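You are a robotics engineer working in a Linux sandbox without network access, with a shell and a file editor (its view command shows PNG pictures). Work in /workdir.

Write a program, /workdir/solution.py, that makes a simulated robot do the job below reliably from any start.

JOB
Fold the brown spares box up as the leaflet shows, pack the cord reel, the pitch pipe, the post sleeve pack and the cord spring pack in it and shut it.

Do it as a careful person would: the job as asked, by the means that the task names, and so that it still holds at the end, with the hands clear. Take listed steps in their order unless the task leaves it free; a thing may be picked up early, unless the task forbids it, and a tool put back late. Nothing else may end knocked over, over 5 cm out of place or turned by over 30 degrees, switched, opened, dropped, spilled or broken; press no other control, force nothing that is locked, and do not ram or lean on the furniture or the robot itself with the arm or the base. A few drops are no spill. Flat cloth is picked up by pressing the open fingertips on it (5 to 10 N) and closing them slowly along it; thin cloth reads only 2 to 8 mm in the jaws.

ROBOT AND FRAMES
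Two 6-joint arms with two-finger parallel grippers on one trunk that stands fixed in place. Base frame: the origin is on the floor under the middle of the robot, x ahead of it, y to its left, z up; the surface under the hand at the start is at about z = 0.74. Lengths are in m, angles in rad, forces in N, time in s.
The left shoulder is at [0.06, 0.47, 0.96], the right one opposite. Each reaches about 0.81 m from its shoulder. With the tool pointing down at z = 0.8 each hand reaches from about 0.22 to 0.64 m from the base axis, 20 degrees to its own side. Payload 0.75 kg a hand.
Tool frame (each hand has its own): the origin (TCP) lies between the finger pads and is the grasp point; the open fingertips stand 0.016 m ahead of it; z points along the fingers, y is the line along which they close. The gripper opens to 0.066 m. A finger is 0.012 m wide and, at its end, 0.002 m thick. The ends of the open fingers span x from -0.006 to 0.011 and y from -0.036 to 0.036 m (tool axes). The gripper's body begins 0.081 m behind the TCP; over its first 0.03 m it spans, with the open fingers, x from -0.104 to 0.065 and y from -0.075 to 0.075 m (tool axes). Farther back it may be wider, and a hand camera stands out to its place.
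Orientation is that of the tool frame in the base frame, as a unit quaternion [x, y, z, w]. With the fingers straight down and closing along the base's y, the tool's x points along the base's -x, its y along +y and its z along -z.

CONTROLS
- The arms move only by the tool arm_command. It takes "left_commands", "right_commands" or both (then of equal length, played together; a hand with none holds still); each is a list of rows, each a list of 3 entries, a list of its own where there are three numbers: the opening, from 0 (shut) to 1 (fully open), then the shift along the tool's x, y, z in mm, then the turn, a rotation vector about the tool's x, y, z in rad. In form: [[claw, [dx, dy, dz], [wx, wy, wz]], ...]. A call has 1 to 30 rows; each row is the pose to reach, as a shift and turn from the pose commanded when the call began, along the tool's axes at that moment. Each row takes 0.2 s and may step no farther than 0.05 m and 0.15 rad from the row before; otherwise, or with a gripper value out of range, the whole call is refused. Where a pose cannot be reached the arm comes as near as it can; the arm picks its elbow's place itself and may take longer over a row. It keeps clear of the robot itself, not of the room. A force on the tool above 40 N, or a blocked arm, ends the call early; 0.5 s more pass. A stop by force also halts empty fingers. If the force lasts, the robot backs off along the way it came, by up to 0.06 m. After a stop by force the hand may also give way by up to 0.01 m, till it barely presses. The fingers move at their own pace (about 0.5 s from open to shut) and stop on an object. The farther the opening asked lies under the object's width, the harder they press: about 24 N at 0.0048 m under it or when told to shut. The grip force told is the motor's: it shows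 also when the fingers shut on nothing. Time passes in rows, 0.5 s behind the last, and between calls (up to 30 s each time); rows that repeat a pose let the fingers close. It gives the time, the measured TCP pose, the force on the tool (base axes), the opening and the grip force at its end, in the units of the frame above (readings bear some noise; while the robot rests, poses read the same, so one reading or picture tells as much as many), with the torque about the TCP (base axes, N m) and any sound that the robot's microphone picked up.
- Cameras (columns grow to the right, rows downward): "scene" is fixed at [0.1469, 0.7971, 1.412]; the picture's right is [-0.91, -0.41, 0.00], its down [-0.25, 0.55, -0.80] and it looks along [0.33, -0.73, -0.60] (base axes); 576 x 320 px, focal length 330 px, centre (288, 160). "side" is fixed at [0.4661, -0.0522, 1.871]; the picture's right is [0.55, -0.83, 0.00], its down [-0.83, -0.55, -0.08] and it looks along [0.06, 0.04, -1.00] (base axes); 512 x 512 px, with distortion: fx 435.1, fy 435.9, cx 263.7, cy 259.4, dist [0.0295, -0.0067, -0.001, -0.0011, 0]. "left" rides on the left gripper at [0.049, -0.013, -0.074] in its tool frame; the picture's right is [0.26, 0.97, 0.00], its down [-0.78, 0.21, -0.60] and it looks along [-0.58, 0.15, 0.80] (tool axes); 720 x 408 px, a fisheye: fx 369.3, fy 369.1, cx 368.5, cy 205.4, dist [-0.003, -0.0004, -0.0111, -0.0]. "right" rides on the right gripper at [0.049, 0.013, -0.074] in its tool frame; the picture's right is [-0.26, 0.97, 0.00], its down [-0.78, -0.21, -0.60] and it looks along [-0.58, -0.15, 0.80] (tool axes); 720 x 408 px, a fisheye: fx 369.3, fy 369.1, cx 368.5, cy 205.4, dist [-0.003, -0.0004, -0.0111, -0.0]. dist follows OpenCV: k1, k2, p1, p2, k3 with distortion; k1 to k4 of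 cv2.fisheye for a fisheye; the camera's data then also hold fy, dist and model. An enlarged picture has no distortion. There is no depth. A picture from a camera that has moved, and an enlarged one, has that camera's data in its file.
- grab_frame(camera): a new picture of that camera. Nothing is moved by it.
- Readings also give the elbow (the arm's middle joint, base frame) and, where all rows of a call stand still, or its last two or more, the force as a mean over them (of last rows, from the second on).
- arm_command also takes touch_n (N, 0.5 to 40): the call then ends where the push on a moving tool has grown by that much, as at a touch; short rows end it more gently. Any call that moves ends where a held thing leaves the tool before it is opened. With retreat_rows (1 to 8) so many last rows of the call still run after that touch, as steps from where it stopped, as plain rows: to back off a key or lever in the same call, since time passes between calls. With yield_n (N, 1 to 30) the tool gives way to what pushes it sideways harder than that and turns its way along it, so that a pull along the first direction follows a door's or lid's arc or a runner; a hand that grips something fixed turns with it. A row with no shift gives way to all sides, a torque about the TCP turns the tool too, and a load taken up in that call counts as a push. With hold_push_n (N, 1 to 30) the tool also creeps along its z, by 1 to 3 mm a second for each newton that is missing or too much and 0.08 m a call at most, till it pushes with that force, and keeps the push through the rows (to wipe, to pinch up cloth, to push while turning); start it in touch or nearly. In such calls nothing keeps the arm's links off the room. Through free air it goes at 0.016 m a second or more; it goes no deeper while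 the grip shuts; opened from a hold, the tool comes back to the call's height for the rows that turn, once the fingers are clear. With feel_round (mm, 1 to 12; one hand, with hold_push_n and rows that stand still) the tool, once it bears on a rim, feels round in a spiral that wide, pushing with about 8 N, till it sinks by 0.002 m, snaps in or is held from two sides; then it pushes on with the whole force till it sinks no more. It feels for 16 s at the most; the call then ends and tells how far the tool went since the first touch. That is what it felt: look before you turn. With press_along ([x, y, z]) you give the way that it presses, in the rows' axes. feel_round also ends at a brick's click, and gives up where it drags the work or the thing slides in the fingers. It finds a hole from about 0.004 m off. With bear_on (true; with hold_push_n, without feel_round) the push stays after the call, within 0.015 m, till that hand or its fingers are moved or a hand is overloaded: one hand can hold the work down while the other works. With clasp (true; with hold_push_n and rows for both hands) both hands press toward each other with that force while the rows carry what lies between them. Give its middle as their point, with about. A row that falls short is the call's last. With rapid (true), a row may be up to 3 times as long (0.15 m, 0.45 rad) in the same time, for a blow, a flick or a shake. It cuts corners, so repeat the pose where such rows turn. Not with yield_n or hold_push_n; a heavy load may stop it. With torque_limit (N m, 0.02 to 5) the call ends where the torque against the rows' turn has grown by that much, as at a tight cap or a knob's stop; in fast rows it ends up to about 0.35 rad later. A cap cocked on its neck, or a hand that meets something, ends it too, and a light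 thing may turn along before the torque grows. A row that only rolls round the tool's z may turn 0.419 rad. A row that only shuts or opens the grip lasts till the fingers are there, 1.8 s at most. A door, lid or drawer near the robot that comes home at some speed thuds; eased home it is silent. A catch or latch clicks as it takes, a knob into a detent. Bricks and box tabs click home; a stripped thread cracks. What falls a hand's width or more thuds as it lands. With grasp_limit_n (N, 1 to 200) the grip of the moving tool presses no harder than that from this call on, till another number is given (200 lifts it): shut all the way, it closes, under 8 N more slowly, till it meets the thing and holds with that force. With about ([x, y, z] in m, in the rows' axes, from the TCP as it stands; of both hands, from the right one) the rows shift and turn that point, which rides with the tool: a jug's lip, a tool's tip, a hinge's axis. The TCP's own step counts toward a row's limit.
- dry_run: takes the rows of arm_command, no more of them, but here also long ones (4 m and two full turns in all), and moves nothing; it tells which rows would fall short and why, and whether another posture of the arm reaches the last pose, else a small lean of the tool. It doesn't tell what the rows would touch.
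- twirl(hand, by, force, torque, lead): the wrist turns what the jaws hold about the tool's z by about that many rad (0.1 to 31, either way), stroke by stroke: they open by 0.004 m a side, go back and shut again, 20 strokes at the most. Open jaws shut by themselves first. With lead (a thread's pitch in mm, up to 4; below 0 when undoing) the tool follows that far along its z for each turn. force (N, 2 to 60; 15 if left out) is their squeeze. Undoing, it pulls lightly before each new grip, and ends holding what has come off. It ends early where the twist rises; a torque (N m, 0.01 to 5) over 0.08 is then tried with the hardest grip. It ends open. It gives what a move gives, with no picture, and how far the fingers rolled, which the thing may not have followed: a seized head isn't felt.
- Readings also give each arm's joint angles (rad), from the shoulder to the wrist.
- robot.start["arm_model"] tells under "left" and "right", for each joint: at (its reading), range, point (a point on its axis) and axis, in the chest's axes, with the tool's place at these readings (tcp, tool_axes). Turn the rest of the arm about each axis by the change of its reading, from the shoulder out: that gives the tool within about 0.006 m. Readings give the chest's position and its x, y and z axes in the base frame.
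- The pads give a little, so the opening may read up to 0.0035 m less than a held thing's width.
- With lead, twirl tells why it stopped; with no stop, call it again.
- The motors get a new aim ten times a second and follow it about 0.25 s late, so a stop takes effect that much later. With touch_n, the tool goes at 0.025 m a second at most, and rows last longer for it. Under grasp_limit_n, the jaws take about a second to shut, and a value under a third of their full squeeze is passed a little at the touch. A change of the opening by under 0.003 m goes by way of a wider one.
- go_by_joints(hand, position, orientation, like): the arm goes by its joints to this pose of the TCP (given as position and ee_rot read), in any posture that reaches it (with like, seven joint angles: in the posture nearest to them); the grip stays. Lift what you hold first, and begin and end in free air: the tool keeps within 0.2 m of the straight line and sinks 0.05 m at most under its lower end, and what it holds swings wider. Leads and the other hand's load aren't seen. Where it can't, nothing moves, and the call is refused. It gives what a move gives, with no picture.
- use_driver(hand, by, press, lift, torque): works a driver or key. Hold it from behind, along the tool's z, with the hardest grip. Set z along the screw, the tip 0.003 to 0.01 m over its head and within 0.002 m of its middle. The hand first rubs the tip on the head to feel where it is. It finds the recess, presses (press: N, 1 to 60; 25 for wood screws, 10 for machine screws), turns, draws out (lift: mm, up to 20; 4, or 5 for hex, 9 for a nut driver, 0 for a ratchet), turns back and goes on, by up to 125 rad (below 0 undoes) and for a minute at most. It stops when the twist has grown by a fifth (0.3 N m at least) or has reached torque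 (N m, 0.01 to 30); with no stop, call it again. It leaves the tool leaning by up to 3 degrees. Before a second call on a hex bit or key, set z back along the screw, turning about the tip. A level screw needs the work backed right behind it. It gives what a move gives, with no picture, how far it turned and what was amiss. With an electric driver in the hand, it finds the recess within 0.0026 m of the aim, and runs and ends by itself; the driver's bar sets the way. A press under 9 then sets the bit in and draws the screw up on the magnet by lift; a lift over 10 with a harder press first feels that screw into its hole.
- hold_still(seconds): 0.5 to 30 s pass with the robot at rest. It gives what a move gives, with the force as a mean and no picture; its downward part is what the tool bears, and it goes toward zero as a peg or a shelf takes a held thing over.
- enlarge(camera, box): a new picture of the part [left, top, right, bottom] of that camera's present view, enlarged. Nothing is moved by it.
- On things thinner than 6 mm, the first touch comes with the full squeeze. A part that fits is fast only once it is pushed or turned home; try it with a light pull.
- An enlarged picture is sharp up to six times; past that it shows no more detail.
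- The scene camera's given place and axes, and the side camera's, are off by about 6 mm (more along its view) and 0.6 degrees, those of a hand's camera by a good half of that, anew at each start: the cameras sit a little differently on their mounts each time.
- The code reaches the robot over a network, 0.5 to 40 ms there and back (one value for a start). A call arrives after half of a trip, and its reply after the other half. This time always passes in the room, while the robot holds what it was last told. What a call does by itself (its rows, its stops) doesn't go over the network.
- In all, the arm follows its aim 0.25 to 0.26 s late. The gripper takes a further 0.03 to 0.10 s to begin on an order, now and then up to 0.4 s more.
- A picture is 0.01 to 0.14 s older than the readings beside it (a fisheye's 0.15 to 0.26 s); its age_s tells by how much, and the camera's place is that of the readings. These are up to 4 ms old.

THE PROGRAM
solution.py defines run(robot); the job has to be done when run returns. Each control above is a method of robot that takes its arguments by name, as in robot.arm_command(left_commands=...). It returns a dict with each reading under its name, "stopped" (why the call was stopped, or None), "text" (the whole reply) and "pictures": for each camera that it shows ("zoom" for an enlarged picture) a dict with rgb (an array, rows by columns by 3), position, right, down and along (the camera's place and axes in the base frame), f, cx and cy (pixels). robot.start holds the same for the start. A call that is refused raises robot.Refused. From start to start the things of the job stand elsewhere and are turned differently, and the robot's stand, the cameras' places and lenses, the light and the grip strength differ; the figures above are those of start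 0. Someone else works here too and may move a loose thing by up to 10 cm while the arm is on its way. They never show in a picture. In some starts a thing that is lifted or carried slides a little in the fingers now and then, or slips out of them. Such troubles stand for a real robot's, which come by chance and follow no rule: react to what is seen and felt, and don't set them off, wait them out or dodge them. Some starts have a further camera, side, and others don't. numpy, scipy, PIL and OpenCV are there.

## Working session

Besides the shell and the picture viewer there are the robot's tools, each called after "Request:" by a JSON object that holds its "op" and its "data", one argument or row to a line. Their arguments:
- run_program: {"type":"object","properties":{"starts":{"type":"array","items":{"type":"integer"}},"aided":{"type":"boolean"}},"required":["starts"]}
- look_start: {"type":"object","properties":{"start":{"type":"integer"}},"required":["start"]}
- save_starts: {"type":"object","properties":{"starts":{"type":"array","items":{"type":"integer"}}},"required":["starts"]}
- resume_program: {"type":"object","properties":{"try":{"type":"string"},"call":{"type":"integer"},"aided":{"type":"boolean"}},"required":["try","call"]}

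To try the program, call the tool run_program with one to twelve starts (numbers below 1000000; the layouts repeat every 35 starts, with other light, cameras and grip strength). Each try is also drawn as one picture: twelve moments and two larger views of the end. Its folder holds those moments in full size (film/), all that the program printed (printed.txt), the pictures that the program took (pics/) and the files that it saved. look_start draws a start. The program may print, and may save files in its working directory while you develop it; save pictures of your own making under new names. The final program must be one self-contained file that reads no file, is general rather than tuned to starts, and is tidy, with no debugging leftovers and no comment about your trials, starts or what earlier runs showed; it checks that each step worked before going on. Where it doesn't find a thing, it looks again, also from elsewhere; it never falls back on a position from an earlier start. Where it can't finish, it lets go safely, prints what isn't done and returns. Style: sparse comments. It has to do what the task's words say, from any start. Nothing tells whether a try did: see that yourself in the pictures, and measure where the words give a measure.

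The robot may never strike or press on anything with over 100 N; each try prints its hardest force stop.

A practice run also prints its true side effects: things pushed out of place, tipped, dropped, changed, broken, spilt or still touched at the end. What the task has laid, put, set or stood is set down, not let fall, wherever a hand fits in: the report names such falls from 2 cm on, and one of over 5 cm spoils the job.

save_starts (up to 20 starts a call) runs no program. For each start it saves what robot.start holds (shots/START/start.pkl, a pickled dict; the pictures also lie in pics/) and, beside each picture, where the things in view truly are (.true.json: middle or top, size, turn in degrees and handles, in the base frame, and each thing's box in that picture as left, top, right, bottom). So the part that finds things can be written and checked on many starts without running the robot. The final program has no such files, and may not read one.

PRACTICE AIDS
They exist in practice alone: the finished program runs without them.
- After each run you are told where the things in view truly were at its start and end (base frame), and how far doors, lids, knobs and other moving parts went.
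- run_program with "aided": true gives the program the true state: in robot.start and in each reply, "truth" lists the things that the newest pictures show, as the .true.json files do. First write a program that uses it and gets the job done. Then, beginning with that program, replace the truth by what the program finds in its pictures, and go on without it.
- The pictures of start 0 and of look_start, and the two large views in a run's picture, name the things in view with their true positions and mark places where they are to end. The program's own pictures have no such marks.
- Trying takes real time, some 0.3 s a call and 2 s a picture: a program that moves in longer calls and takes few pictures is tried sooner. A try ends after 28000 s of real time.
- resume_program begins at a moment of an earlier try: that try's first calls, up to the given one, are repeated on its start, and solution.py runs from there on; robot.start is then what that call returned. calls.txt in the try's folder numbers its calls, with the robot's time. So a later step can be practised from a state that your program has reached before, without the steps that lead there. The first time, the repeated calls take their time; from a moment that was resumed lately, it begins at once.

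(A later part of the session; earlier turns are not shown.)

```bash
cd /workdir; cat src/a_base.py src/b_arm.py
```

```text
import re
from copy import deepcopy
from functools import cached_property, partial
from itertools import product

import cv2
import numpy as np
from scipy.ndimage import map_coordinates
from scipy.spatial.distance import cdist
from scipy.spatial.transform import Rotation

A = np.array
MM = 1e-3
TABLE = 0.74
CARD = 0.003
X, Y, Z = np.eye(3)
rad = np.radians


class Failed(Exception):
    """A step that cannot go on as planned."""


class Stopped(Failed):
    """A move that the robot broke off."""


def unit(v):
    v = np.asarray(v, float)
    return v / np.linalg.norm(v)


def cross(a, b):
    return A([a[1] * b[2] - a[2] * b[1], a[2] * b[0] - a[0] * b[2], a[0] * b[1] - a[1] * b[0]])


def rot(v):
    return cv2.Rodrigues(np.asarray(v, float))[0]


def log_rot(R):
    return Rotation.from_matrix(R).as_rotvec()


def rot_y(a):
    c, s = np.cos(a), np.sin(a)
    return A([[c, 0, s], [0, 1, 0], [-s, 0, c]])


def rot_z(a):
    c, s = np.cos(a), np.sin(a)
    return A([[c, -s, 0], [s, c, 0], [0, 0, 1]])


def wrap(a):
    return (a + np.pi) % (2 * np.pi) - np.pi


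def bearing(way):
    return np.degrees(np.arctan2(way[1], way[0]))


def frame(z, y):
    z = unit(z)
    y = unit(np.asarray(y, float) - z * (z @ y))
    return np.column_stack([cross(y, z), y, z])


def leaning(heading, lean, roll=0.0):
    """Fingers lean towards a heading, from straight down (degrees)."""
    return rot_z(rad(heading)) @ rot_y(-rad(lean)) @ np.diag([-1.0, 1, -1]) @ rot_z(rad(roll))


# ---------------------------------------------------------------- arms

UPPER, FORE, HAND, ELBOW_BEND = 0.3059, 0.3, 0.1997, 0.1974
TIP = A([0.003, 0.0, 0.016])
Q_LOW = A([-3.0, -1.75, 0.45, -2.6, 0.2, -2.95])
Q_HIGH = A([3.0, 1.19, 3.0, 2.6, 2.15, 2.95])
STIFFNESS = A([150.0, 200.0, 200.0, 40.0, 60.0, 20.0])
FULL_OPEN = 0.066
PLATFORM = A([0.18, 0, 0.833])
# fingers, rail, both cameras and wrist, as spans in mm from the fingertips
BLOCKS = [((-15, 15), (-45, 45), (-75, -30)), ((-25, 22), (-75, 75), (-130, -97)), ((-107, -55), (-22, 22), (-145, -105)),
          ((27, 62), (-30, 30), (-125, -88)), ((-28, 25), (-30, 30), (-235, -130))]
BODY = A([p for block in BLOCKS for p in product(*(np.linspace(a, b, 2 + (b - a) // 30) for a, b in block))]) * MM


def off_platform(points):
    return np.hypot(*np.maximum(points - PLATFORM, 0).T[::2]).min()


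class Arm:
    """Poses are those of the shut fingertips, corrected by the calibration."""

    def __init__(self, name):
        self.name = name
        self.side = 1 if name == 'left' else -1
        self.shoulder = A([0.06, 0.47 * self.side, 0.96])
        self.home = A([0.46, 0.39 * self.side, TABLE])
        self.signs = A([-1, 1, 1, -1, 1, -1]) if name == 'left' else np.ones(6)
        self.errors = np.zeros(16)
        self.trim = np.zeros((2, 6))
        self.sight = True

    def chain(self, q):
        base = rot_z(q[0])
        elbow = self.shoulder + base @ rot_y(q[1] + ELBOW_BEND)[:, 2] * UPPER
        fore = base @ rot_y(q[1] + q[2])
        wrist = elbow + fore[:, 2] * FORE
        rolled = fore @ rot_z(q[3])
        R = rolled @ rot_y(q[4]) @ rot_z(q[5])
        points = [self.shoulder, self.shoulder, elbow, wrist, wrist, wrist]
        axes = [Z, base[:, 1], base[:, 1], fore[:, 2], rolled[:, 1], R[:, 2]]
        return wrist + R[:, 2] * HAND, R, points, axes

    def tip(self, q):
        p, R = self.chain(q)[:2]
        return p + R @ TIP, R

    def body(self, q):
        p, R = self.tip(q)
        return BODY @ R.T + p

    def jacobian(self, q):
        p, R, points, axes = self.chain(q)
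        p = p + R @ TIP
        return A([[*cross(a, p - o), *a] for o, a in zip(points, axes)]).T

    def solve(self, p, R):
        """Joints for a pose, with the wrist bent downward; None if there are none."""
        w = p - R @ (TIP + Z * HAND) - self.shoulder
        r = np.hypot(w[0], w[1])
        c = (r * r + w[2] ** 2 - UPPER ** 2 - FORE ** 2) / (2 * UPPER * FORE)
        if abs(c) > 1:
            return None
        bend = np.arccos(c)
        q0 = np.arctan2(w[1], w[0])
        q1 = np.arctan2(r, w[2]) - np.arctan2(FORE * np.sin(bend), UPPER + FORE * c) - ELBOW_BEND
        q2 = bend + ELBOW_BEND
        M = (rot_z(q0) @ rot_y(q1 + q2)).T @ R
        q = A([q0, q1, q2, np.arctan2(M[1, 2], M[0, 2]), np.arccos(min(M[2, 2], 1)), np.arctan2(M[2, 1], -M[2, 0])])
        return q if np.all(q > Q_LOW) and np.all(q < Q_HIGH) else None

    def easy(self, p, R):
        """Joints for a pose that keeps off the limits and off the robot's platform; else None."""
        q = self.solve(p, R)
        return q if q is not None and q[2] > 0.55 and abs(q[5]) < 2.8 and off_platform(self.body(q)) > 0.017 else None

    def joints_at(self, p, R, near):
        q = near.copy()
        for _ in range(3):
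            at, turn = self.tip(q)
            J = self.jacobian(q) * A([1, 1, 1, 0.2, 0.2, 0.2])[:, None]
            miss = np.r_[p - at, 0.2 * log_rot(R @ turn.T)]
            q += np.linalg.solve(J.T @ J + 1e-4 * np.eye(6), J.T @ miss)
        return q

    def load(self, q):
        _, R, points, axes = self.chain(q)
        elbow, wrist = points[2], points[3]
        masses = [(elbow, 0.8), ((elbow + wrist) / 2, 0.9), (wrist, 0.3), (wrist + R @ [-0.015, 0, 0.1], 0.7)]
        return A([sum(-9.81 * m * cross(at - points[j], Z) @ axes[j] for at, m in masses[first:])
                  for j, first in ((1, 0), (2, 1), (3, 3), (4, 3))]) - [7, 3.5, 0, 0]

    def offset(self, q, errors=None, load=None):
        errors = self.errors if errors is None else errors
        d = errors[:6].copy()
        d[1:5] += errors[6:10] * (self.load(q) if load is None else load)
        return d

    @staticmethod
    def slack(load):
        """How far the joints sag behind their aim, and how far friction holds them back either way."""
        sag = np.r_[0, load * [2.24, 1.56, 11.7, 2.0] + [19.0, 5.8, 0, 0], 0]
        return sag * 1e-3, A([2.8, 17.3 + load[0], 8.6, 3.2, 5.2, 3.0]) * 1e-3

    def read(self, reply):
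        R = Rotation.from_quat(reply[self.name + '_ee_rot']).as_matrix()
        p = A(reply[self.name + '_position'])
        near = A(reply[self.name + '_joint angles'])[[0, 1, 3, 4, 5, 6]] * self.signs
        self.motors = self.joints_at(p + R @ TIP, R, near)
        self.width = reply[self.name + '_grip_width']
        self.squeeze = reply.get(self.name + '_finger_force', 0)
        self.felt = A(reply[self.name + '_contact_force'])

    @property
    def q(self):
        return self.motors + self.offset(self.motors)

    @property
    def pose(self):
        return self.tip(self.q)

    def above(self, height):
        """The place at that height over the tip, or the nearest that the arm reaches."""
        up = A([*self.aim[0][:2], TABLE + height])
        inward = unit((self.home - up) * [1, 1, 0])
        return next((p for p in up + np.outer(np.arange(0, 0.11, 0.02), inward) if self.solve(p, self.aim[1]) is not None), up)

    def holding_pose(self):
        """The command that keeps the arm where it is; the robot goes on from it after a stop."""
        return self.chain(self.motors - 0.9 * self.slack(self.load(self.motors))[0])[:2]

    def rest_here(self):
        self.command, self.aim_q, self.aim = self.holding_pose(), self.q, self.pose
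        self.force, self.way = np.zeros(3), np.zeros(6)

    def correct(self, errors):
        self.aim_q = self.aim_q + self.offset(self.aim_q, errors) - self.offset(self.aim_q)
        self.aim, self.errors = self.tip(self.aim_q), errors

    def command_for(self, q, force):
        """Motor aim that brings the joints to q through friction, pressing with force."""
        step = q - self.aim_q
        self.way = np.clip(self.way + step / 0.002, -1, 1)
        self.aim_q = q
        load = self.load(q)
        (sag, play), (up, down) = self.slack(load), self.trim
        lead = (up + down) / 2 - sag + self.way * ((up - down) / 2 + play)
        press = self.jacobian(q)[:3].T @ force / STIFFNESS
        return self.chain(q - self.offset(q, load=load) + lead + press)[:2]


class Goal:
    def __init__(self, p=None, R=None, grip=None, force=None):
        self.p, self.R, self.grip, self.force = p, R, grip, force


class Rig:
    def __init__(self, robot):
        self.robot, self.clicks = robot, 0
        self.errors = {name: np.zeros(len(spread)) for name, spread in SPREADS.items()}
        self.scene = View(robot.start['pictures']['scene'], 'scene', None, self.errors['scene'])
        self.left, self.right = self.arms = Arm('left'), Arm('right')
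        for arm in self.arms:
            arm.read(robot.start)
            arm.grip = min(1.0, arm.width / FULL_OPEN)
            arm.rest_here()
        self.reset_commands()

    def call(self, name, **arguments):
        reply = getattr(self.robot, name)(**arguments)
        if 'left_position' in reply:
            for arm in self.arms:
                arm.read(reply)
        self.clicks += reply['text'].count('click')
        return reply

    def rows(self, paths, speed):
        """Cuts the straight pieces between goals into rows of equal number for all arms."""
        now = {a: (*a.aim, a.grip, a.force, a.aim_q) for a in paths}
        rows = {a: [] for a in paths}
        for k in range(max(map(len, paths.values()))):
            ends, n = {}, 1
            for a, path in paths.items():
                g = path[k] if k < len(path) else Goal()
                given = (g.p, g.R, g.grip, g.force)
                p, R, grip, force = (old if new is None else new for old, new in zip(now[a], given))
                turn = log_rot(now[a][1].T @ R)
                ends[a] = A(p, float), turn, grip, A(force, float)
                way = np.linalg.norm(p - now[a][0]) + np.linalg.norm(force - now[a][3]) * MM
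                n = max(n, way / (0.2 * speed), np.linalg.norm(turn) / min(0.13, 1.6 * speed))
            n = int(np.ceil(n))
            for a in paths:
                p0, R0, _, f0, _ = now[a]
                p, turn, grip, force = ends[a]
                for s in np.arange(1, n + 1) / n:
                    at, R = p0 + (p - p0) * s, R0 @ rot(turn * s)
                    q = a.solve(at, R)
                    if q is None:
                        raise Failed(f'the {a.name} hand does not reach {at.round(3)}')
                    now[a] = (at, R, grip, f0 + (force - f0) * s, q)
                    rows[a].append(now[a])
        return rows

    @staticmethod
    def small_steps(commands):
        steps = {a: [] for a in commands}
        last = {a: a.command for a in commands}
        for row in zip(*commands.values()):
            new = dict(zip(commands, row))
            turns = {a: log_rot(last[a][1].T @ new[a][1]) for a in new}
            n = int(np.ceil(max(max(np.linalg.norm(new[a][0] - last[a][0]) / 0.049,
                                    np.linalg.norm(turns[a]) / 0.148, 0.1) for a in new)))
            for a, (p, _, grip) in new.items():
                steps[a] += [(last[a][0] + (p - last[a][0]) * s, last[a][1] @ rot(turns[a] * s), grip)
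                             for s in np.arange(1, n + 1) / n]
            last = new
        return steps

    def play(self, rows, carrying=False, **options):
        """Card that gives way under a finger does not end the move."""
        commands = {a: [(*a.command_for(q, force), grip) for _, _, grip, force, q in rows[a]] for a in rows}
        for a in rows:
            p, R, a.grip, a.force, _ = rows[a][-1]
            a.aim = p, R
        for _ in range(40):
            commands = self.small_steps(commands)
            total = len(next(iter(commands.values())))
            if not total:
                break
            done = int(np.ceil(total / np.ceil(total / 22)))
            arguments = {}
            for a, path in commands.items():
                p0, R0 = a.command
                arguments[a.name + '_commands'] = [[float(grip), (R0.T @ (p - p0) / MM).tolist(), log_rot(R0.T @ R).tolist()]
                                                   for p, R, grip in path[:done]]
                a.command = path[done - 1][:2]
            reply = self.call('arm_command', **arguments, **options)
            stopped = reply['stopped']
            if stopped and 'left the tool' in stopped and not carrying:
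                done = int(re.search(r'in row (\d+)', reply['text']).group(1)) - 1
                for a in self.arms:
                    commands.setdefault(a, [(*a.command, a.grip)] * total)
                    a.command = a.holding_pose()
            elif stopped or 'hand out of reach' in reply['text']:
                for a in self.arms:
                    a.rest_here()
                raise Stopped(stopped or 'a hand fell short')
            commands = {a: path[done:] for a, path in commands.items()}

    def move(self, paths, speed=0.15, wait=0, **options):
        rows = self.rows(paths, speed)
        for a in rows:
            rows[a] += rows[a][-1:] * wait
        self.play(rows, **options)

    def go(self, arm, p=None, R=None, grip=None, force=None, **options):
        self.move({arm: [Goal(p, R, grip, force)]}, **options)

    def swing(self, goals, wait=0):
        """In free air: goes to the goals by the joints. One hand waits if the two would come close."""
        steps = {}
        for a, g in goals.items():
            q = a.solve(g.p, g.R)
            if q is None:
                raise Failed(f'the {a.name} hand does not reach {g.p.round(3)}')
            n = max(np.linalg.norm(g.p - a.aim[0]) / 0.045, np.abs(q - a.aim_q).max() / 0.12, 1)
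            steps[a] = np.linspace(a.aim_q, q, int(np.ceil(n)) + 1)
            a.trim[:] = 0
        longest = max(map(len, steps.values()))

        def timed(late, delay):
            return {a: [s[np.clip(k - delay * (a is late), 0, len(s) - 1)] for k in range(1, longest + delay + wait)]
                    for a, s in steps.items()}

        def room(path):
            return min(0.04, *(cdist(*map(Arm.body, path, row)).min() for row in zip(*path.values())))

        path = timed(None, 0)
        if len(goals) > 1 and room(path) < 0.04:
            path = max([path] + [timed(a, delay) for delay in (longest // 2, longest) for a in goals], key=room)
        grips = {a: a.grip if g.grip is None else g.grip for a, g in goals.items()}
        self.play({a: [(*a.tip(q), grips[a], np.zeros(3), q) for q in path[a]] for a in goals})

    def rise(self, *arms, height=0.1):
        low = [a for a in arms if a.aim[0][2] < TABLE + height - 0.01]
        if low:
            self.move({a: [Goal(force=np.zeros(3)), Goal(a.above(height))] for a in low})

    def travel(self, goals, height=0.1):
        """Up, across and straight down to the goals."""
        self.rise(*goals, height=height)
        self.swing({a: Goal(A([*g.p[:2], max(g.p[2], TABLE + height)]), g.R, g.grip) for a, g in goals.items()})
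        self.move({a: [Goal(g.p)] for a, g in goals.items()})

    def settle(self, *arms, within=0.0012):
        """In free air: takes out what friction has left between aim and pose."""
        for _ in range(4):
            off = [a for a in arms if np.linalg.norm(a.pose[0] - a.aim[0]) > within]
            if not off:
                break
            for a in off:
                miss = a.aim_q - a.q
                miss /= max(1, np.abs(miss).max() / 0.014)
                stuck = np.abs(miss) > 0.0012
                a.trim += A([a.way > 0.9, a.way < -0.9]) * stuck * miss * 0.8
                a.way = np.where(stuck, np.sign(miss), a.way)
            self.move({a: [Goal()] for a in off}, wait=1)

    def make_up(self, arm, way, most=6):
        """Pushes on along way, by at most that many newtons, till the hand reads as far as it was aimed."""
        for _ in range(3):
            more = min(most, (arm.aim[0] - arm.pose[0]) @ way * 500)
            if more < 0.6:
                break
            most -= more
            self.go(arm, force=arm.force + way * more, speed=0.03, wait=1)

    def let_go(self, height):
        """Opens what is shut on something, rises, and sets the commanded poses anew."""
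        moves = [{a: [Goal(grip=min(1, a.width / FULL_OPEN + 0.25), force=0 * Z)] * 3} for a in self.arms if a.width > 0.0012]
        moves += [{a: [Goal(A([*a.aim[0][:2], z]), force=0 * Z)]} for a in sorted(self.arms, key=lambda a: -a.aim[0][2])
                  for z in np.arange(a.aim[0][2] + 0.05, TABLE + height + 0.05, 0.05)]
        for move in moves:
            try:
                self.move(move, speed=0.1)
            except Failed:
                continue
        self.reset_commands()

    def reset_commands(self):
        """Rows count from the last command, which is only known for sure after a move by the joints."""
        for a in self.arms:
            p, R = a.holding_pose()
            try:
                self.call('go_by_joints', hand=a.name, position=p.tolist(), orientation=Rotation.from_matrix(R).as_quat().tolist(),
                          like=np.insert(a.motors * a.signs, 2, 0).tolist())
            except self.robot.Refused:
                continue
            a.rest_here()
            a.command = p, R

    def look(self, arm):
        picture = self.call('grab_frame', camera=arm.name)['pictures'][arm.name]
        return View(picture, arm.name, arm, arm.errors)

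    def overview(self, points):
        """The part of the scene camera's picture that holds the points, enlarged."""
        uv, size = self.scene.project(points), self.scene.card.shape[::-1]
        low, high = np.clip(uv.min(0), 0, A(size) - 40), np.clip(uv.max(0), 40, size)
        picture = self.call('enlarge', camera='scene', box=[int(v) for v in (*low, *high)])['pictures']['zoom']
        return View(picture, 'scene', None, self.errors['scene'])

    def look_from(self, goals):
        self.swing(goals, wait=2)
        return [self.look(a) for a in goals]

    def sees(self, box, arms):
        return misfit([self.look(a) for a in arms], box) < 0.06

    def holds(self, arm, least, most):
        return least < arm.width / MM < most


class Rehearsal(Rig):
    """Goes through moves without the robot; fails where an arm lacks reach or room."""

    def __init__(self, rig):
        self.left, self.right = self.arms = deepcopy(rig.arms)
        self.clicks = rig.clicks

    def play(self, rows, **options):
        for a in rows:
            for *_, q in rows[a][::-2]:
                body = a.body(q)
                if off_platform(body) < 0.014 or np.max(body @ [1, 0, -0.45]) > 0.6 - 0.45 * TABLE:
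                    raise Failed(f'the {a.name} hand has no room')
            p, R, a.grip, a.force, a.aim_q = rows[a][-1]
            a.aim = p, R

    def granted(self, *arguments, **options):
        return True

    settle = make_up = sees = holds = granted
```

```bash
cd /workdir; cat src/c_box.py src/g_job.py
```

```text
# ---------------------------------------------------------------- the box

def mirrored(half):
    return half + [(-x, y) for x, y in half[::-1]]


# parent, a point of the crease, the way out from it, and the outline, all in mm on the flat blank
PANELS = {
    'base': (None, None, None, mirrored([(96.5, -86.6), (96.5, 86.6)])),
    'front_wall': ('base', (0, -86.6), (0, -1), mirrored([(97.8, -137.5), (97.8, -86.6)])),
    'wall_top': ('front_wall', (0, -137.5), (0, -1), mirrored([(93.6, -144.3), (93.6, -137.5)])),
    'inner_wall': ('wall_top', (0, -144.3), (0, -1), mirrored([
        (35.8, -193.3), (37.9, -196.1), (68.8, -196.1), (70.8, -193.3), (90.7, -193.3), (93.3, -144.3)])),
    'back_wall': ('base', (0, 86.6), (0, 1), mirrored([(96.5, 86.6), (96.2, 137.5)])),
    'lid': ('back_wall', (0, 137.5), (0, 1), mirrored([(92, 137.5), (92, 300.5)])),
    'flap': ('lid', (0, 300.5), (0, 1), mirrored([(86.6, 300.5), (75, 342.5)])),
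}
SIDES = {1: 'far', -1: 'near'}
for _s, _name in SIDES.items():
    for _part, _parent, _crease, _out, _outline in (
            ('side', 'base', (96.5, 0), (1, 0), [(96.5, -83.3), (147.3, -83.3), (147.3, 83.3), (96.5, 83.3)]),
            ('front_ear', _name + '_side', (0, -83.3), (0, -1),
             [(99.7, -142.3), (135.4, -142.3), (145.3, -122.3), (145.3, -83.3), (99.7, -83.3)]),
            ('back_ear', _name + '_side', (0, 83.3), (0, 1),
             [(99.7, 83.3), (145.3, 83.3), (145.3, 121.5), (135.4, 141.2), (99.7, 141.2)]),
            ('wing', 'lid', (92, 0), (1, 0), [(92, 144), (100.1, 145.2), (109, 151.2), (117.2, 160.5), (126.1, 173.9),
                                              (134.5, 190.6), (134.5, 276.5), (92, 293.3)])):
        PANELS[f'{_name}_{_part}'] = (_parent, A(_crease) * [_s, 1], A(_out) * [_s, 1], (A(_outline) * [_s, 1])[::_s])
INDEX = {name: k for k, name in enumerate(PANELS)}


def borders(step, phase):
    """Points along the borders of all panels: their panels, places and directions."""
    rows = []
    for k, (*_, outline) in enumerate(PANELS.values()):
        corners = A(outline, float)
        for a, b in zip(corners, np.roll(corners, -1, 0)):
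            n = int(np.ceil(np.linalg.norm(b - a) / step - phase))
            rows += [(k, *(a + (b - a) * (i + phase) / n), 1.5, *unit(b - a), 0) for i in range(n)]
    rows = A(rows)
    return rows[:, 0].astype(int), rows[:, 1:4], rows[:, 4:]


CORNERS, EDGES = borders(50, 0), borders(6, 0.5)


class Box:
    """Box axes, in mm: x towards the side that starts far from the robot, y towards the lid, z up from the table.

    The state is x, y and yaw in the base frame, then the angle of each panel's crease in degrees."""

    def __init__(self, state, mirror=None):
        self.state = np.r_[state, np.zeros(3 + len(PANELS) - len(state))]
        self.pose = self.state[:3]
        self.mirror = mirror or (1 if np.cos(state[2]) > 0 else -1)

    def __getitem__(self, panel):
        return self.state[3 + INDEX[panel]]

    def changed(self, by):
        return Box(self.state + by, self.mirror)

    def placed(self, pose):
        return Box(np.r_[pose, self.state[3:]], self.mirror)

    def bent(self, **angles):
        return Box([*self.pose, *(angles.get(name, self[name]) for name in PANELS)], self.mirror)

    def moved_to(self, x, y, turn):
        """At x, with y counted towards the front wall and the far side turned that way by turn."""
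        yaw = (0 if self.mirror > 0 else np.pi) - self.mirror * rad(turn)
        return self.placed([x, -self.mirror * y, self.pose[2] + wrap(yaw - self.pose[2])])

    def along(self, x, y, z=0.0):
        return rot_z(self.pose[2]) @ [self.mirror * x, y, z]

    def at(self, x, y, z=0.0):
        return A([*self.pose[:2], TABLE]) + self.along(x, y, z) * MM

    def local(self, p):
        return (p - self.at(0, 0)) @ rot_z(self.pose[2]) * [self.mirror, 1, 1] / MM

    def leaning(self, heading, lean):
        return leaning(bearing(self.along(np.cos(rad(heading)), np.sin(rad(heading)))), lean)

    @cached_property
    def frames(self):
        """For each panel, the matrix and shift that take points of the flat blank to the base frame."""
        turns, shifts = [rot_z(self.pose[2]) * [self.mirror, 1, 1] * MM], [self.at(0, 0)]
        for name, (parent, crease, out, _) in list(PANELS.items())[1:]:
            M, shift = turns[INDEX[parent]], shifts[INDEX[parent]]
            turn, crease = rot(A([out[1], -out[0], 0]) * rad(self[name])), A([*crease, 1.5])
            turns.append(M @ turn)
            shifts.append(shift + M @ (crease - turn @ crease))
        return A(turns), A(shifts)

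    def points(self, panels, places):
        return np.einsum('...ij,...j->...i', self.frames[0][panels], places) + self.frames[1][panels]

    def on(self, panel, x, y, z=1.5):
        return self.points(INDEX[panel], A([x, y, z], float))

    def way(self, panel, x, y, z=0.0):
        return unit(self.frames[0][INDEX[panel]] @ [x, y, z])

    def outlines(self):
        return self.points(*CORNERS[:2])


def painted(outlines, shape):
    """The mask of all panels, from their outlines in pixels."""
    mask = np.zeros(shape, np.uint8)
    for corners in np.split(np.round(outlines * 16).astype(np.int32), np.flatnonzero(np.diff(CORNERS[0])) + 1):
        cv2.fillPoly(mask, [corners], 1, shift=4)
    return mask


# ---------------------------------------------------------------- the job

# x, y towards the front wall and turn of the box for each part of the work
FOLDING, BENDING, PACKING = (0.411, 0.028, 1.5), (0.368, -0.018, -11), (0.39, 0, 90)
LIFTING = {1: (0.4, 0.02, 1), -1: (0.419, 0.04, 2.5)}
STANDING = {1: (0.411, 0.05, 3), -1: (0.421, 0.035, 1.5)}
NEARBY = A(sorted(product((0, -1, 1), (0, -1, 1), (0, -1, 1, -2, 2)), key=np.linalg.norm))
PLACING_ERRORS = NEARBY[:7] * [0.005, 0.008, 2]
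# x, y, z, heading, lean and roll of the left hand; the right one mirrors it
SURVEY = [(0.30, 0.44, 1.04, 0, -5, 15), (0.27, 0.20, 1.04, 10, 0, 15), (0.36, 0.30, 1.04, 70, -5, 15)]
SIGHTS = [(0.415, 0.17, 1.03, -90, -5, 15), (0.33, 0.16, 0.95, 0, 0, 0), (0.30, 0.17, 0.88, -40, 25, 20),
          (0.45, 0.20, 0.86, -100, 30, -25), (0.40, 0.17, 0.93, -30, 10, 100), (0.36, 0.15, 0.84, -30, 0, -20)]
LID_PARTS = ('back_wall', 'lid', 'flap', 'far_wing', 'near_wing')


def both(rig, x, y, z, heading, lean, roll, middle=0.0):
    return {a: Goal(A([x, middle + y * a.side, z]), leaning(heading * a.side, lean, roll * a.side), 1) for a in rig.arms}


def eye_at(arm, p, heading, lean):
    """The goal that brings a hand's camera to p."""
    R = leaning(heading, lean, 15 * arm.side)
    return Goal(p - R @ [0.046, -0.013 * arm.side, -0.09], R, 1)


class Job(Packer):
    todo = 'finding the blank'

    def free_height(self):
        return max(0.12, self.box.outlines()[:, 2].max() - TABLE + 0.05) if self.box else 0.12

    def survey(self, higher=0.0):
        """Views of the whole table."""
        rig, views = self.rig, []
        rig.rise(*rig.arms, height=self.free_height())
        for k, (x, y, z, *turn) in enumerate(SURVEY):
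            views += rig.look_from(both(rig, x + higher / 2, y, z + higher, *turn))
            if k < 2:
                views.append(rig.overview(GRID[::20, ::20].reshape(-1, 3)))
        return views

    def calibrate(self, views, reaches):
        """Looks at the flat blank from many postures to learn the errors of joints and cameras."""
        rig = self.rig
        for sight in SIGHTS:
            views += rig.look_from(both(rig, *sight, np.clip(0.6 * self.box.at(0, 70)[1], -0.04, 0.04)))
            if sight[2] == 0.88:
                views.append(rig.overview(self.box.outlines() * 1.2 - self.box.at(0, 70) * 0.2))
        self.box, errors, misses = calibrate(views, roughly(views, self.box), rig.errors, reaches)
        good = len(misses) > 500 and np.median(misses) < 0.8
        if good:
            rig.errors = errors
            for arm in rig.arms:
                arm.correct(errors[arm.name])
                arm.sight = past_fingers([v for v in views if v.arm is arm])
        self.note_cal(views, misses)
        return good

    def find_blank(self):
        for higher in 0, 0.03, -0.04:
            views = self.survey(higher)
            self.box = find_box(views, Box([0, 0, 0]))
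            if misfit(views, self.box) < 0.3 and self.calibrate(views, (40, 30, 20, 12, 6, 4)):
                return views
        raise Failed('the blank is not found')

    def find(self, item, views=None):
        for higher in 0, 0.03, -0.04:
            if item.find(views or self.survey(higher)):
                return
            views = None
        raise Failed(f'the {item.name} is not found')

    def sights(self, higher):
        """Where the hands look at the box from."""
        box, up = self.box, Z * higher
        if abs(box.along(0, 1)[0]) > 0.7:
            return {a: eye_at(a, A([0.33, 0.21 * a.side, 1.13]) + up, -75 * a.side, 0) for a in self.rig.arms}
        ahead, back = bearing(box.along(0, 1)), bearing(box.along(0, -1))
        if self.free_height() > 0.16:
            return {self.front: eye_at(self.front, box.at(0, -175, 390) + up, ahead, 10),
                    self.back: eye_at(self.back, box.at(-150, 110, 420) + up, bearing(box.along(1, 0)), -10)}
        box = box.moved_to(*FOLDING) if abs(box.local(box.moved_to(*FOLDING).at(0, 0))[:2]).max() > 70 else box
        return {self.front: eye_at(self.front, box.at(0, -190, 380) + up, ahead, -5),
                self.back: eye_at(self.back, box.at(0, 210, 380) + up, back, -5)}

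    def measure(self, loose=()):
        """Finds the box's place and the angles of the loose creases."""
        rig, views, expected = self.rig, [], self.box
        rig.rise(*rig.arms)
        for again in range(3):
            if again:
                views += self.survey(0.02 * (again - 1))
                self.box = max(self.box, Box(find_box(views, self.box).state, self.box.mirror), key=partial(overlap, views))
            else:
                views += rig.look_from(self.sights(0))
                views.append(rig.overview(self.box.outlines() * 1.3 - self.box.at(0, 50) * 0.3))
            self.box, misses = exactly(views, roughly(views, self.box, loose), loose)
            for name in loose:
                if name.endswith('_ear') or name.endswith('_side') and self.box[name] > 45:
                    self.box = self.box.bent(**{name: plainest(views, self.box, name, expected[name])})
            self.note_fit(views, loose, misses)
            if misfit(views, self.box) < 0.04 and np.sum(misses < 1.5) > 60:
                return views
        raise Failed('the box is not seen as it should be')

    def attempt(self, what, action, loose=(), place=None):
        """Does a step and looks at the result. Gives the reason if it broke off."""
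        reason = None
        if place:
            self.bring(place, action)
        self.todo = what
        try:
            action()
        except Failed as failure:
            reason = failure
            self.note_failed(failure)
            self.rig.let_go(self.free_height())
        self.measure(loose)
        return reason

    def repeat(self, what, action, done, loose=(), place=None, tries=3, mend=None):
        """Attempts a step again while the result falls short; mend comes between the attempts."""
        reason = None
        for k in range(tries):
            if done():
                return
            if k and mend:
                mend()
            reason = self.attempt(what, action, loose, place)
        if not done():
            raise Failed(reason or 'it did not stay as it was put')

    def bring(self, place, step=None):
        """Moves the box to the place, unless the step that comes next is in reach already."""
        shift, spread = (self.slide, [0.012, 0.02, 8]) if self.box['front_wall'] > 60 else (self.drag, [0.004, 0.012, 2])

        def there():
            if step:
                return self.reaches(step, self.box)
            return np.all(np.abs(self.box.pose - self.box.moved_to(*place).pose) < [0.015, 0.02, 0.08])

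        def move():
            best, most = self.box.moved_to(*place), 0
            for offset in NEARBY * spread if step else ():
                to, *off = (self.box.moved_to(*(place + offset + error)) for error in PLACING_ERRORS)
                if self.reaches(step, to) and self.reaches(partial(shift, to), self.box):
                    margin = 1 + sum(self.reaches(step, box) for box in off)
                    if margin > most:
                        best, most = to, margin
                    if margin > len(off):
                        break
            shift(best)
        self.repeat('moving the box into reach', move, there, tries=6)

    def working_room(self):
        """The cells that the blank and the low parts of the hands will pass over."""
        to, mask = self.box.moved_to(*FOLDING), np.zeros(GRID.shape[:2], np.uint8)
        way = [self.box.changed((to.state - self.box.state) * share) for share in np.linspace(0, 1, 12)]
        for box in way + [to.moved_to(*place) for place in (*LIFTING.values(), *STANDING.values())]:
            mask |= painted(cells(box.outlines()), mask.shape)
        for x, ends in ((35, 80), (-360, 0)), ((35, 80), (0, 400)), ((-170, 160), (-150, 150)):
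            cv2.fillConvexPoly(mask, cv2.convexHull(cells([to.at(*corner) for corner in product(x, ends)])), 1)
        return cv2.distanceTransform(1 - mask, cv2.DIST_L2, 5) * CELL

    def handle(self, item, what, action, done):
        self.todo, reason = what, None
        for _ in range(6):
            if item.p is None:
                self.find(item)
            if done():
                return
            was = item.p
            try:
                action()
            except Failed as failure:
                reason = failure
                self.note_failed(failure)
                self.rig.let_go(0.12)
                item.p = None if item.p is was else item.p
        raise Failed(reason or 'it did not stay where it was put')

    def clear_table(self, views):
        """Sets aside the things that lie in the way, or too far off to be taken from above."""
        for item in self.items:
            self.todo = f'finding the {item.name}'
            self.find(item, views)
        clearance = self.working_room()
        ground = from_above(views, lambda v: v.table, 0.01).astype(np.uint8)
        for item in self.items:
            cv2.circle(ground, cells(item.p).tolist(), 14, 1, -1)
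        ground |= clearance == 0
        ground = cv2.morphologyEx(ground, cv2.MORPH_CLOSE, np.ones((3, 3)))
        self.room = (cv2.distanceTransform(ground, cv2.DIST_L2, 5) * CELL > 0.055) & (GRID[..., 0] > 0.28)

        def clear(item):
            return clearance[tuple(cells(item.p)[::-1])] > item.size[0] / 2 + 0.012 and self.upright(item, 0.55)

        for item in sorted(self.items, key=lambda i: i.p[0]):
            self.handle(item, f'setting the {item.name} aside', partial(self.set_aside, item, self.room & (clearance > 0.06)),
                        partial(clear, item))

    def fold_tray(self):
        for side, name in SIDES.items():
            self.repeat(f'lifting the {name} side', partial(self.start_side, side), lambda: self.box[name + '_side'] > 4,
                        [name + '_side'], LIFTING[side], 5)
        for side, name in SIDES.items():
            self.repeat(f'folding the {name} side up', partial(self.fold_side, side), lambda: self.box[name + '_side'] > 79,
                        [name + '_side', ear_name(side, 1), ear_name(side, -1)], STANDING[side])
        self.fold_ears(-1)
        self.repeat('rolling the front wall over', self.roll_front, lambda: self.box['front_wall'] > 80, ['front_wall'], FOLDING)
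        self.repeat('pressing the tabs home', self.press_tabs, lambda: self.pressed, tries=4)
        self.fold_ears(1)

    def fold_ears(self, end):
        for side in SIDES:
            ear = ear_name(side, end)
            self.repeat(f'folding the {ear.replace("_", " ")} in', partial(self.fold_ear, side, end), lambda: self.box[ear] > 76,
                        [ear], FOLDING)

    def tighten_ears(self):
        """Where only the lid has given way, the back ears stand on the foot of the back wall."""
        if self.box['back_wall'] < 14 < self.box['lid'] and self.box['flap'] < 30:
            for side in SIDES:
                self.attempt('folding the back ears further in', partial(self.fold_ear, side, 1), place=FOLDING)

    def raise_lid(self):
        def lifted():
            box = self.box
            end = box.on('lid', 0, 300 if box['flap'] > 30 else 342)
            return box['back_wall'] > 14 and (end[2] > TABLE + 0.148 or box['back_wall'] + box['lid'] > 90)
        self.repeat('lifting the lid', self.lift_lid, lifted, LID_PARTS[:3], FOLDING, 4, self.tighten_ears)

    def fold_lid(self):
        self.raise_lid()
        self.repeat('raising the back wall', self.stand_back_wall, lambda: self.stood and self.box['back_wall'] > 28,
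                    LID_PARTS[:3], FOLDING, mend=self.raise_lid)
        for side, name in SIDES.items():
            self.repeat(f'folding the {name} wing in', partial(self.bend_wing, side), lambda: self.box[name + '_wing'] > 80,
                        (*LID_PARTS[:3], name + '_wing'), BENDING)
        self.repeat('folding the flap in', self.bend_flap, lambda: self.box['flap'] > 45, LID_PARTS[:3], BENDING)

    def inside(self, item):
        x, y, _ = self.box.local(item.p)
        return abs(x) < 80 and abs(y) < 70

    def pack_one(self, item):
        if not self.upright(item, 0.565):
            away = np.abs(GRID[..., 1] - self.box.pose[1]) > 0.2
            return self.set_aside(item, self.room & away)
        self.put_in(item)
        if not item.find(self.measure()):
            item.p = None

    def pack(self):
        self.bring(PACKING)
        for item in self.items:
            self.handle(item, f'packing the {item.name}', partial(self.pack_one, item), partial(self.inside, item))
            item.packed = True

    def shut(self):
        def close():
            self.push_lid(0)
            self.tuck_flap()
        self.raise_lid()
        self.repeat('shutting the lid', close, lambda: self.box['back_wall'] + self.box['lid'] > 174, LID_PARTS[:2], BENDING,
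                    mend=self.raise_lid)

    def begin(self):
        self.clear_table(self.find_blank())
        self.bring(FOLDING)
        self.todo = 'measuring the blank'
        if not self.calibrate([], (15, 8, 5, 4)):
            raise Failed('its outline is not seen well enough')

    def work(self):
        for part in self.begin, self.fold_tray, self.fold_lid, self.pack, self.shut:
            part()


def run(robot):
    job = Job(robot)
    try:
        job.work()
        print('Done: the box is folded, packed and shut.')
    except (Failed, robot.Refused) as failure:
        print(f'Not done: {job.todo} and all that follows it ({failure}).')
        job.rig.let_go(job.free_height())
```

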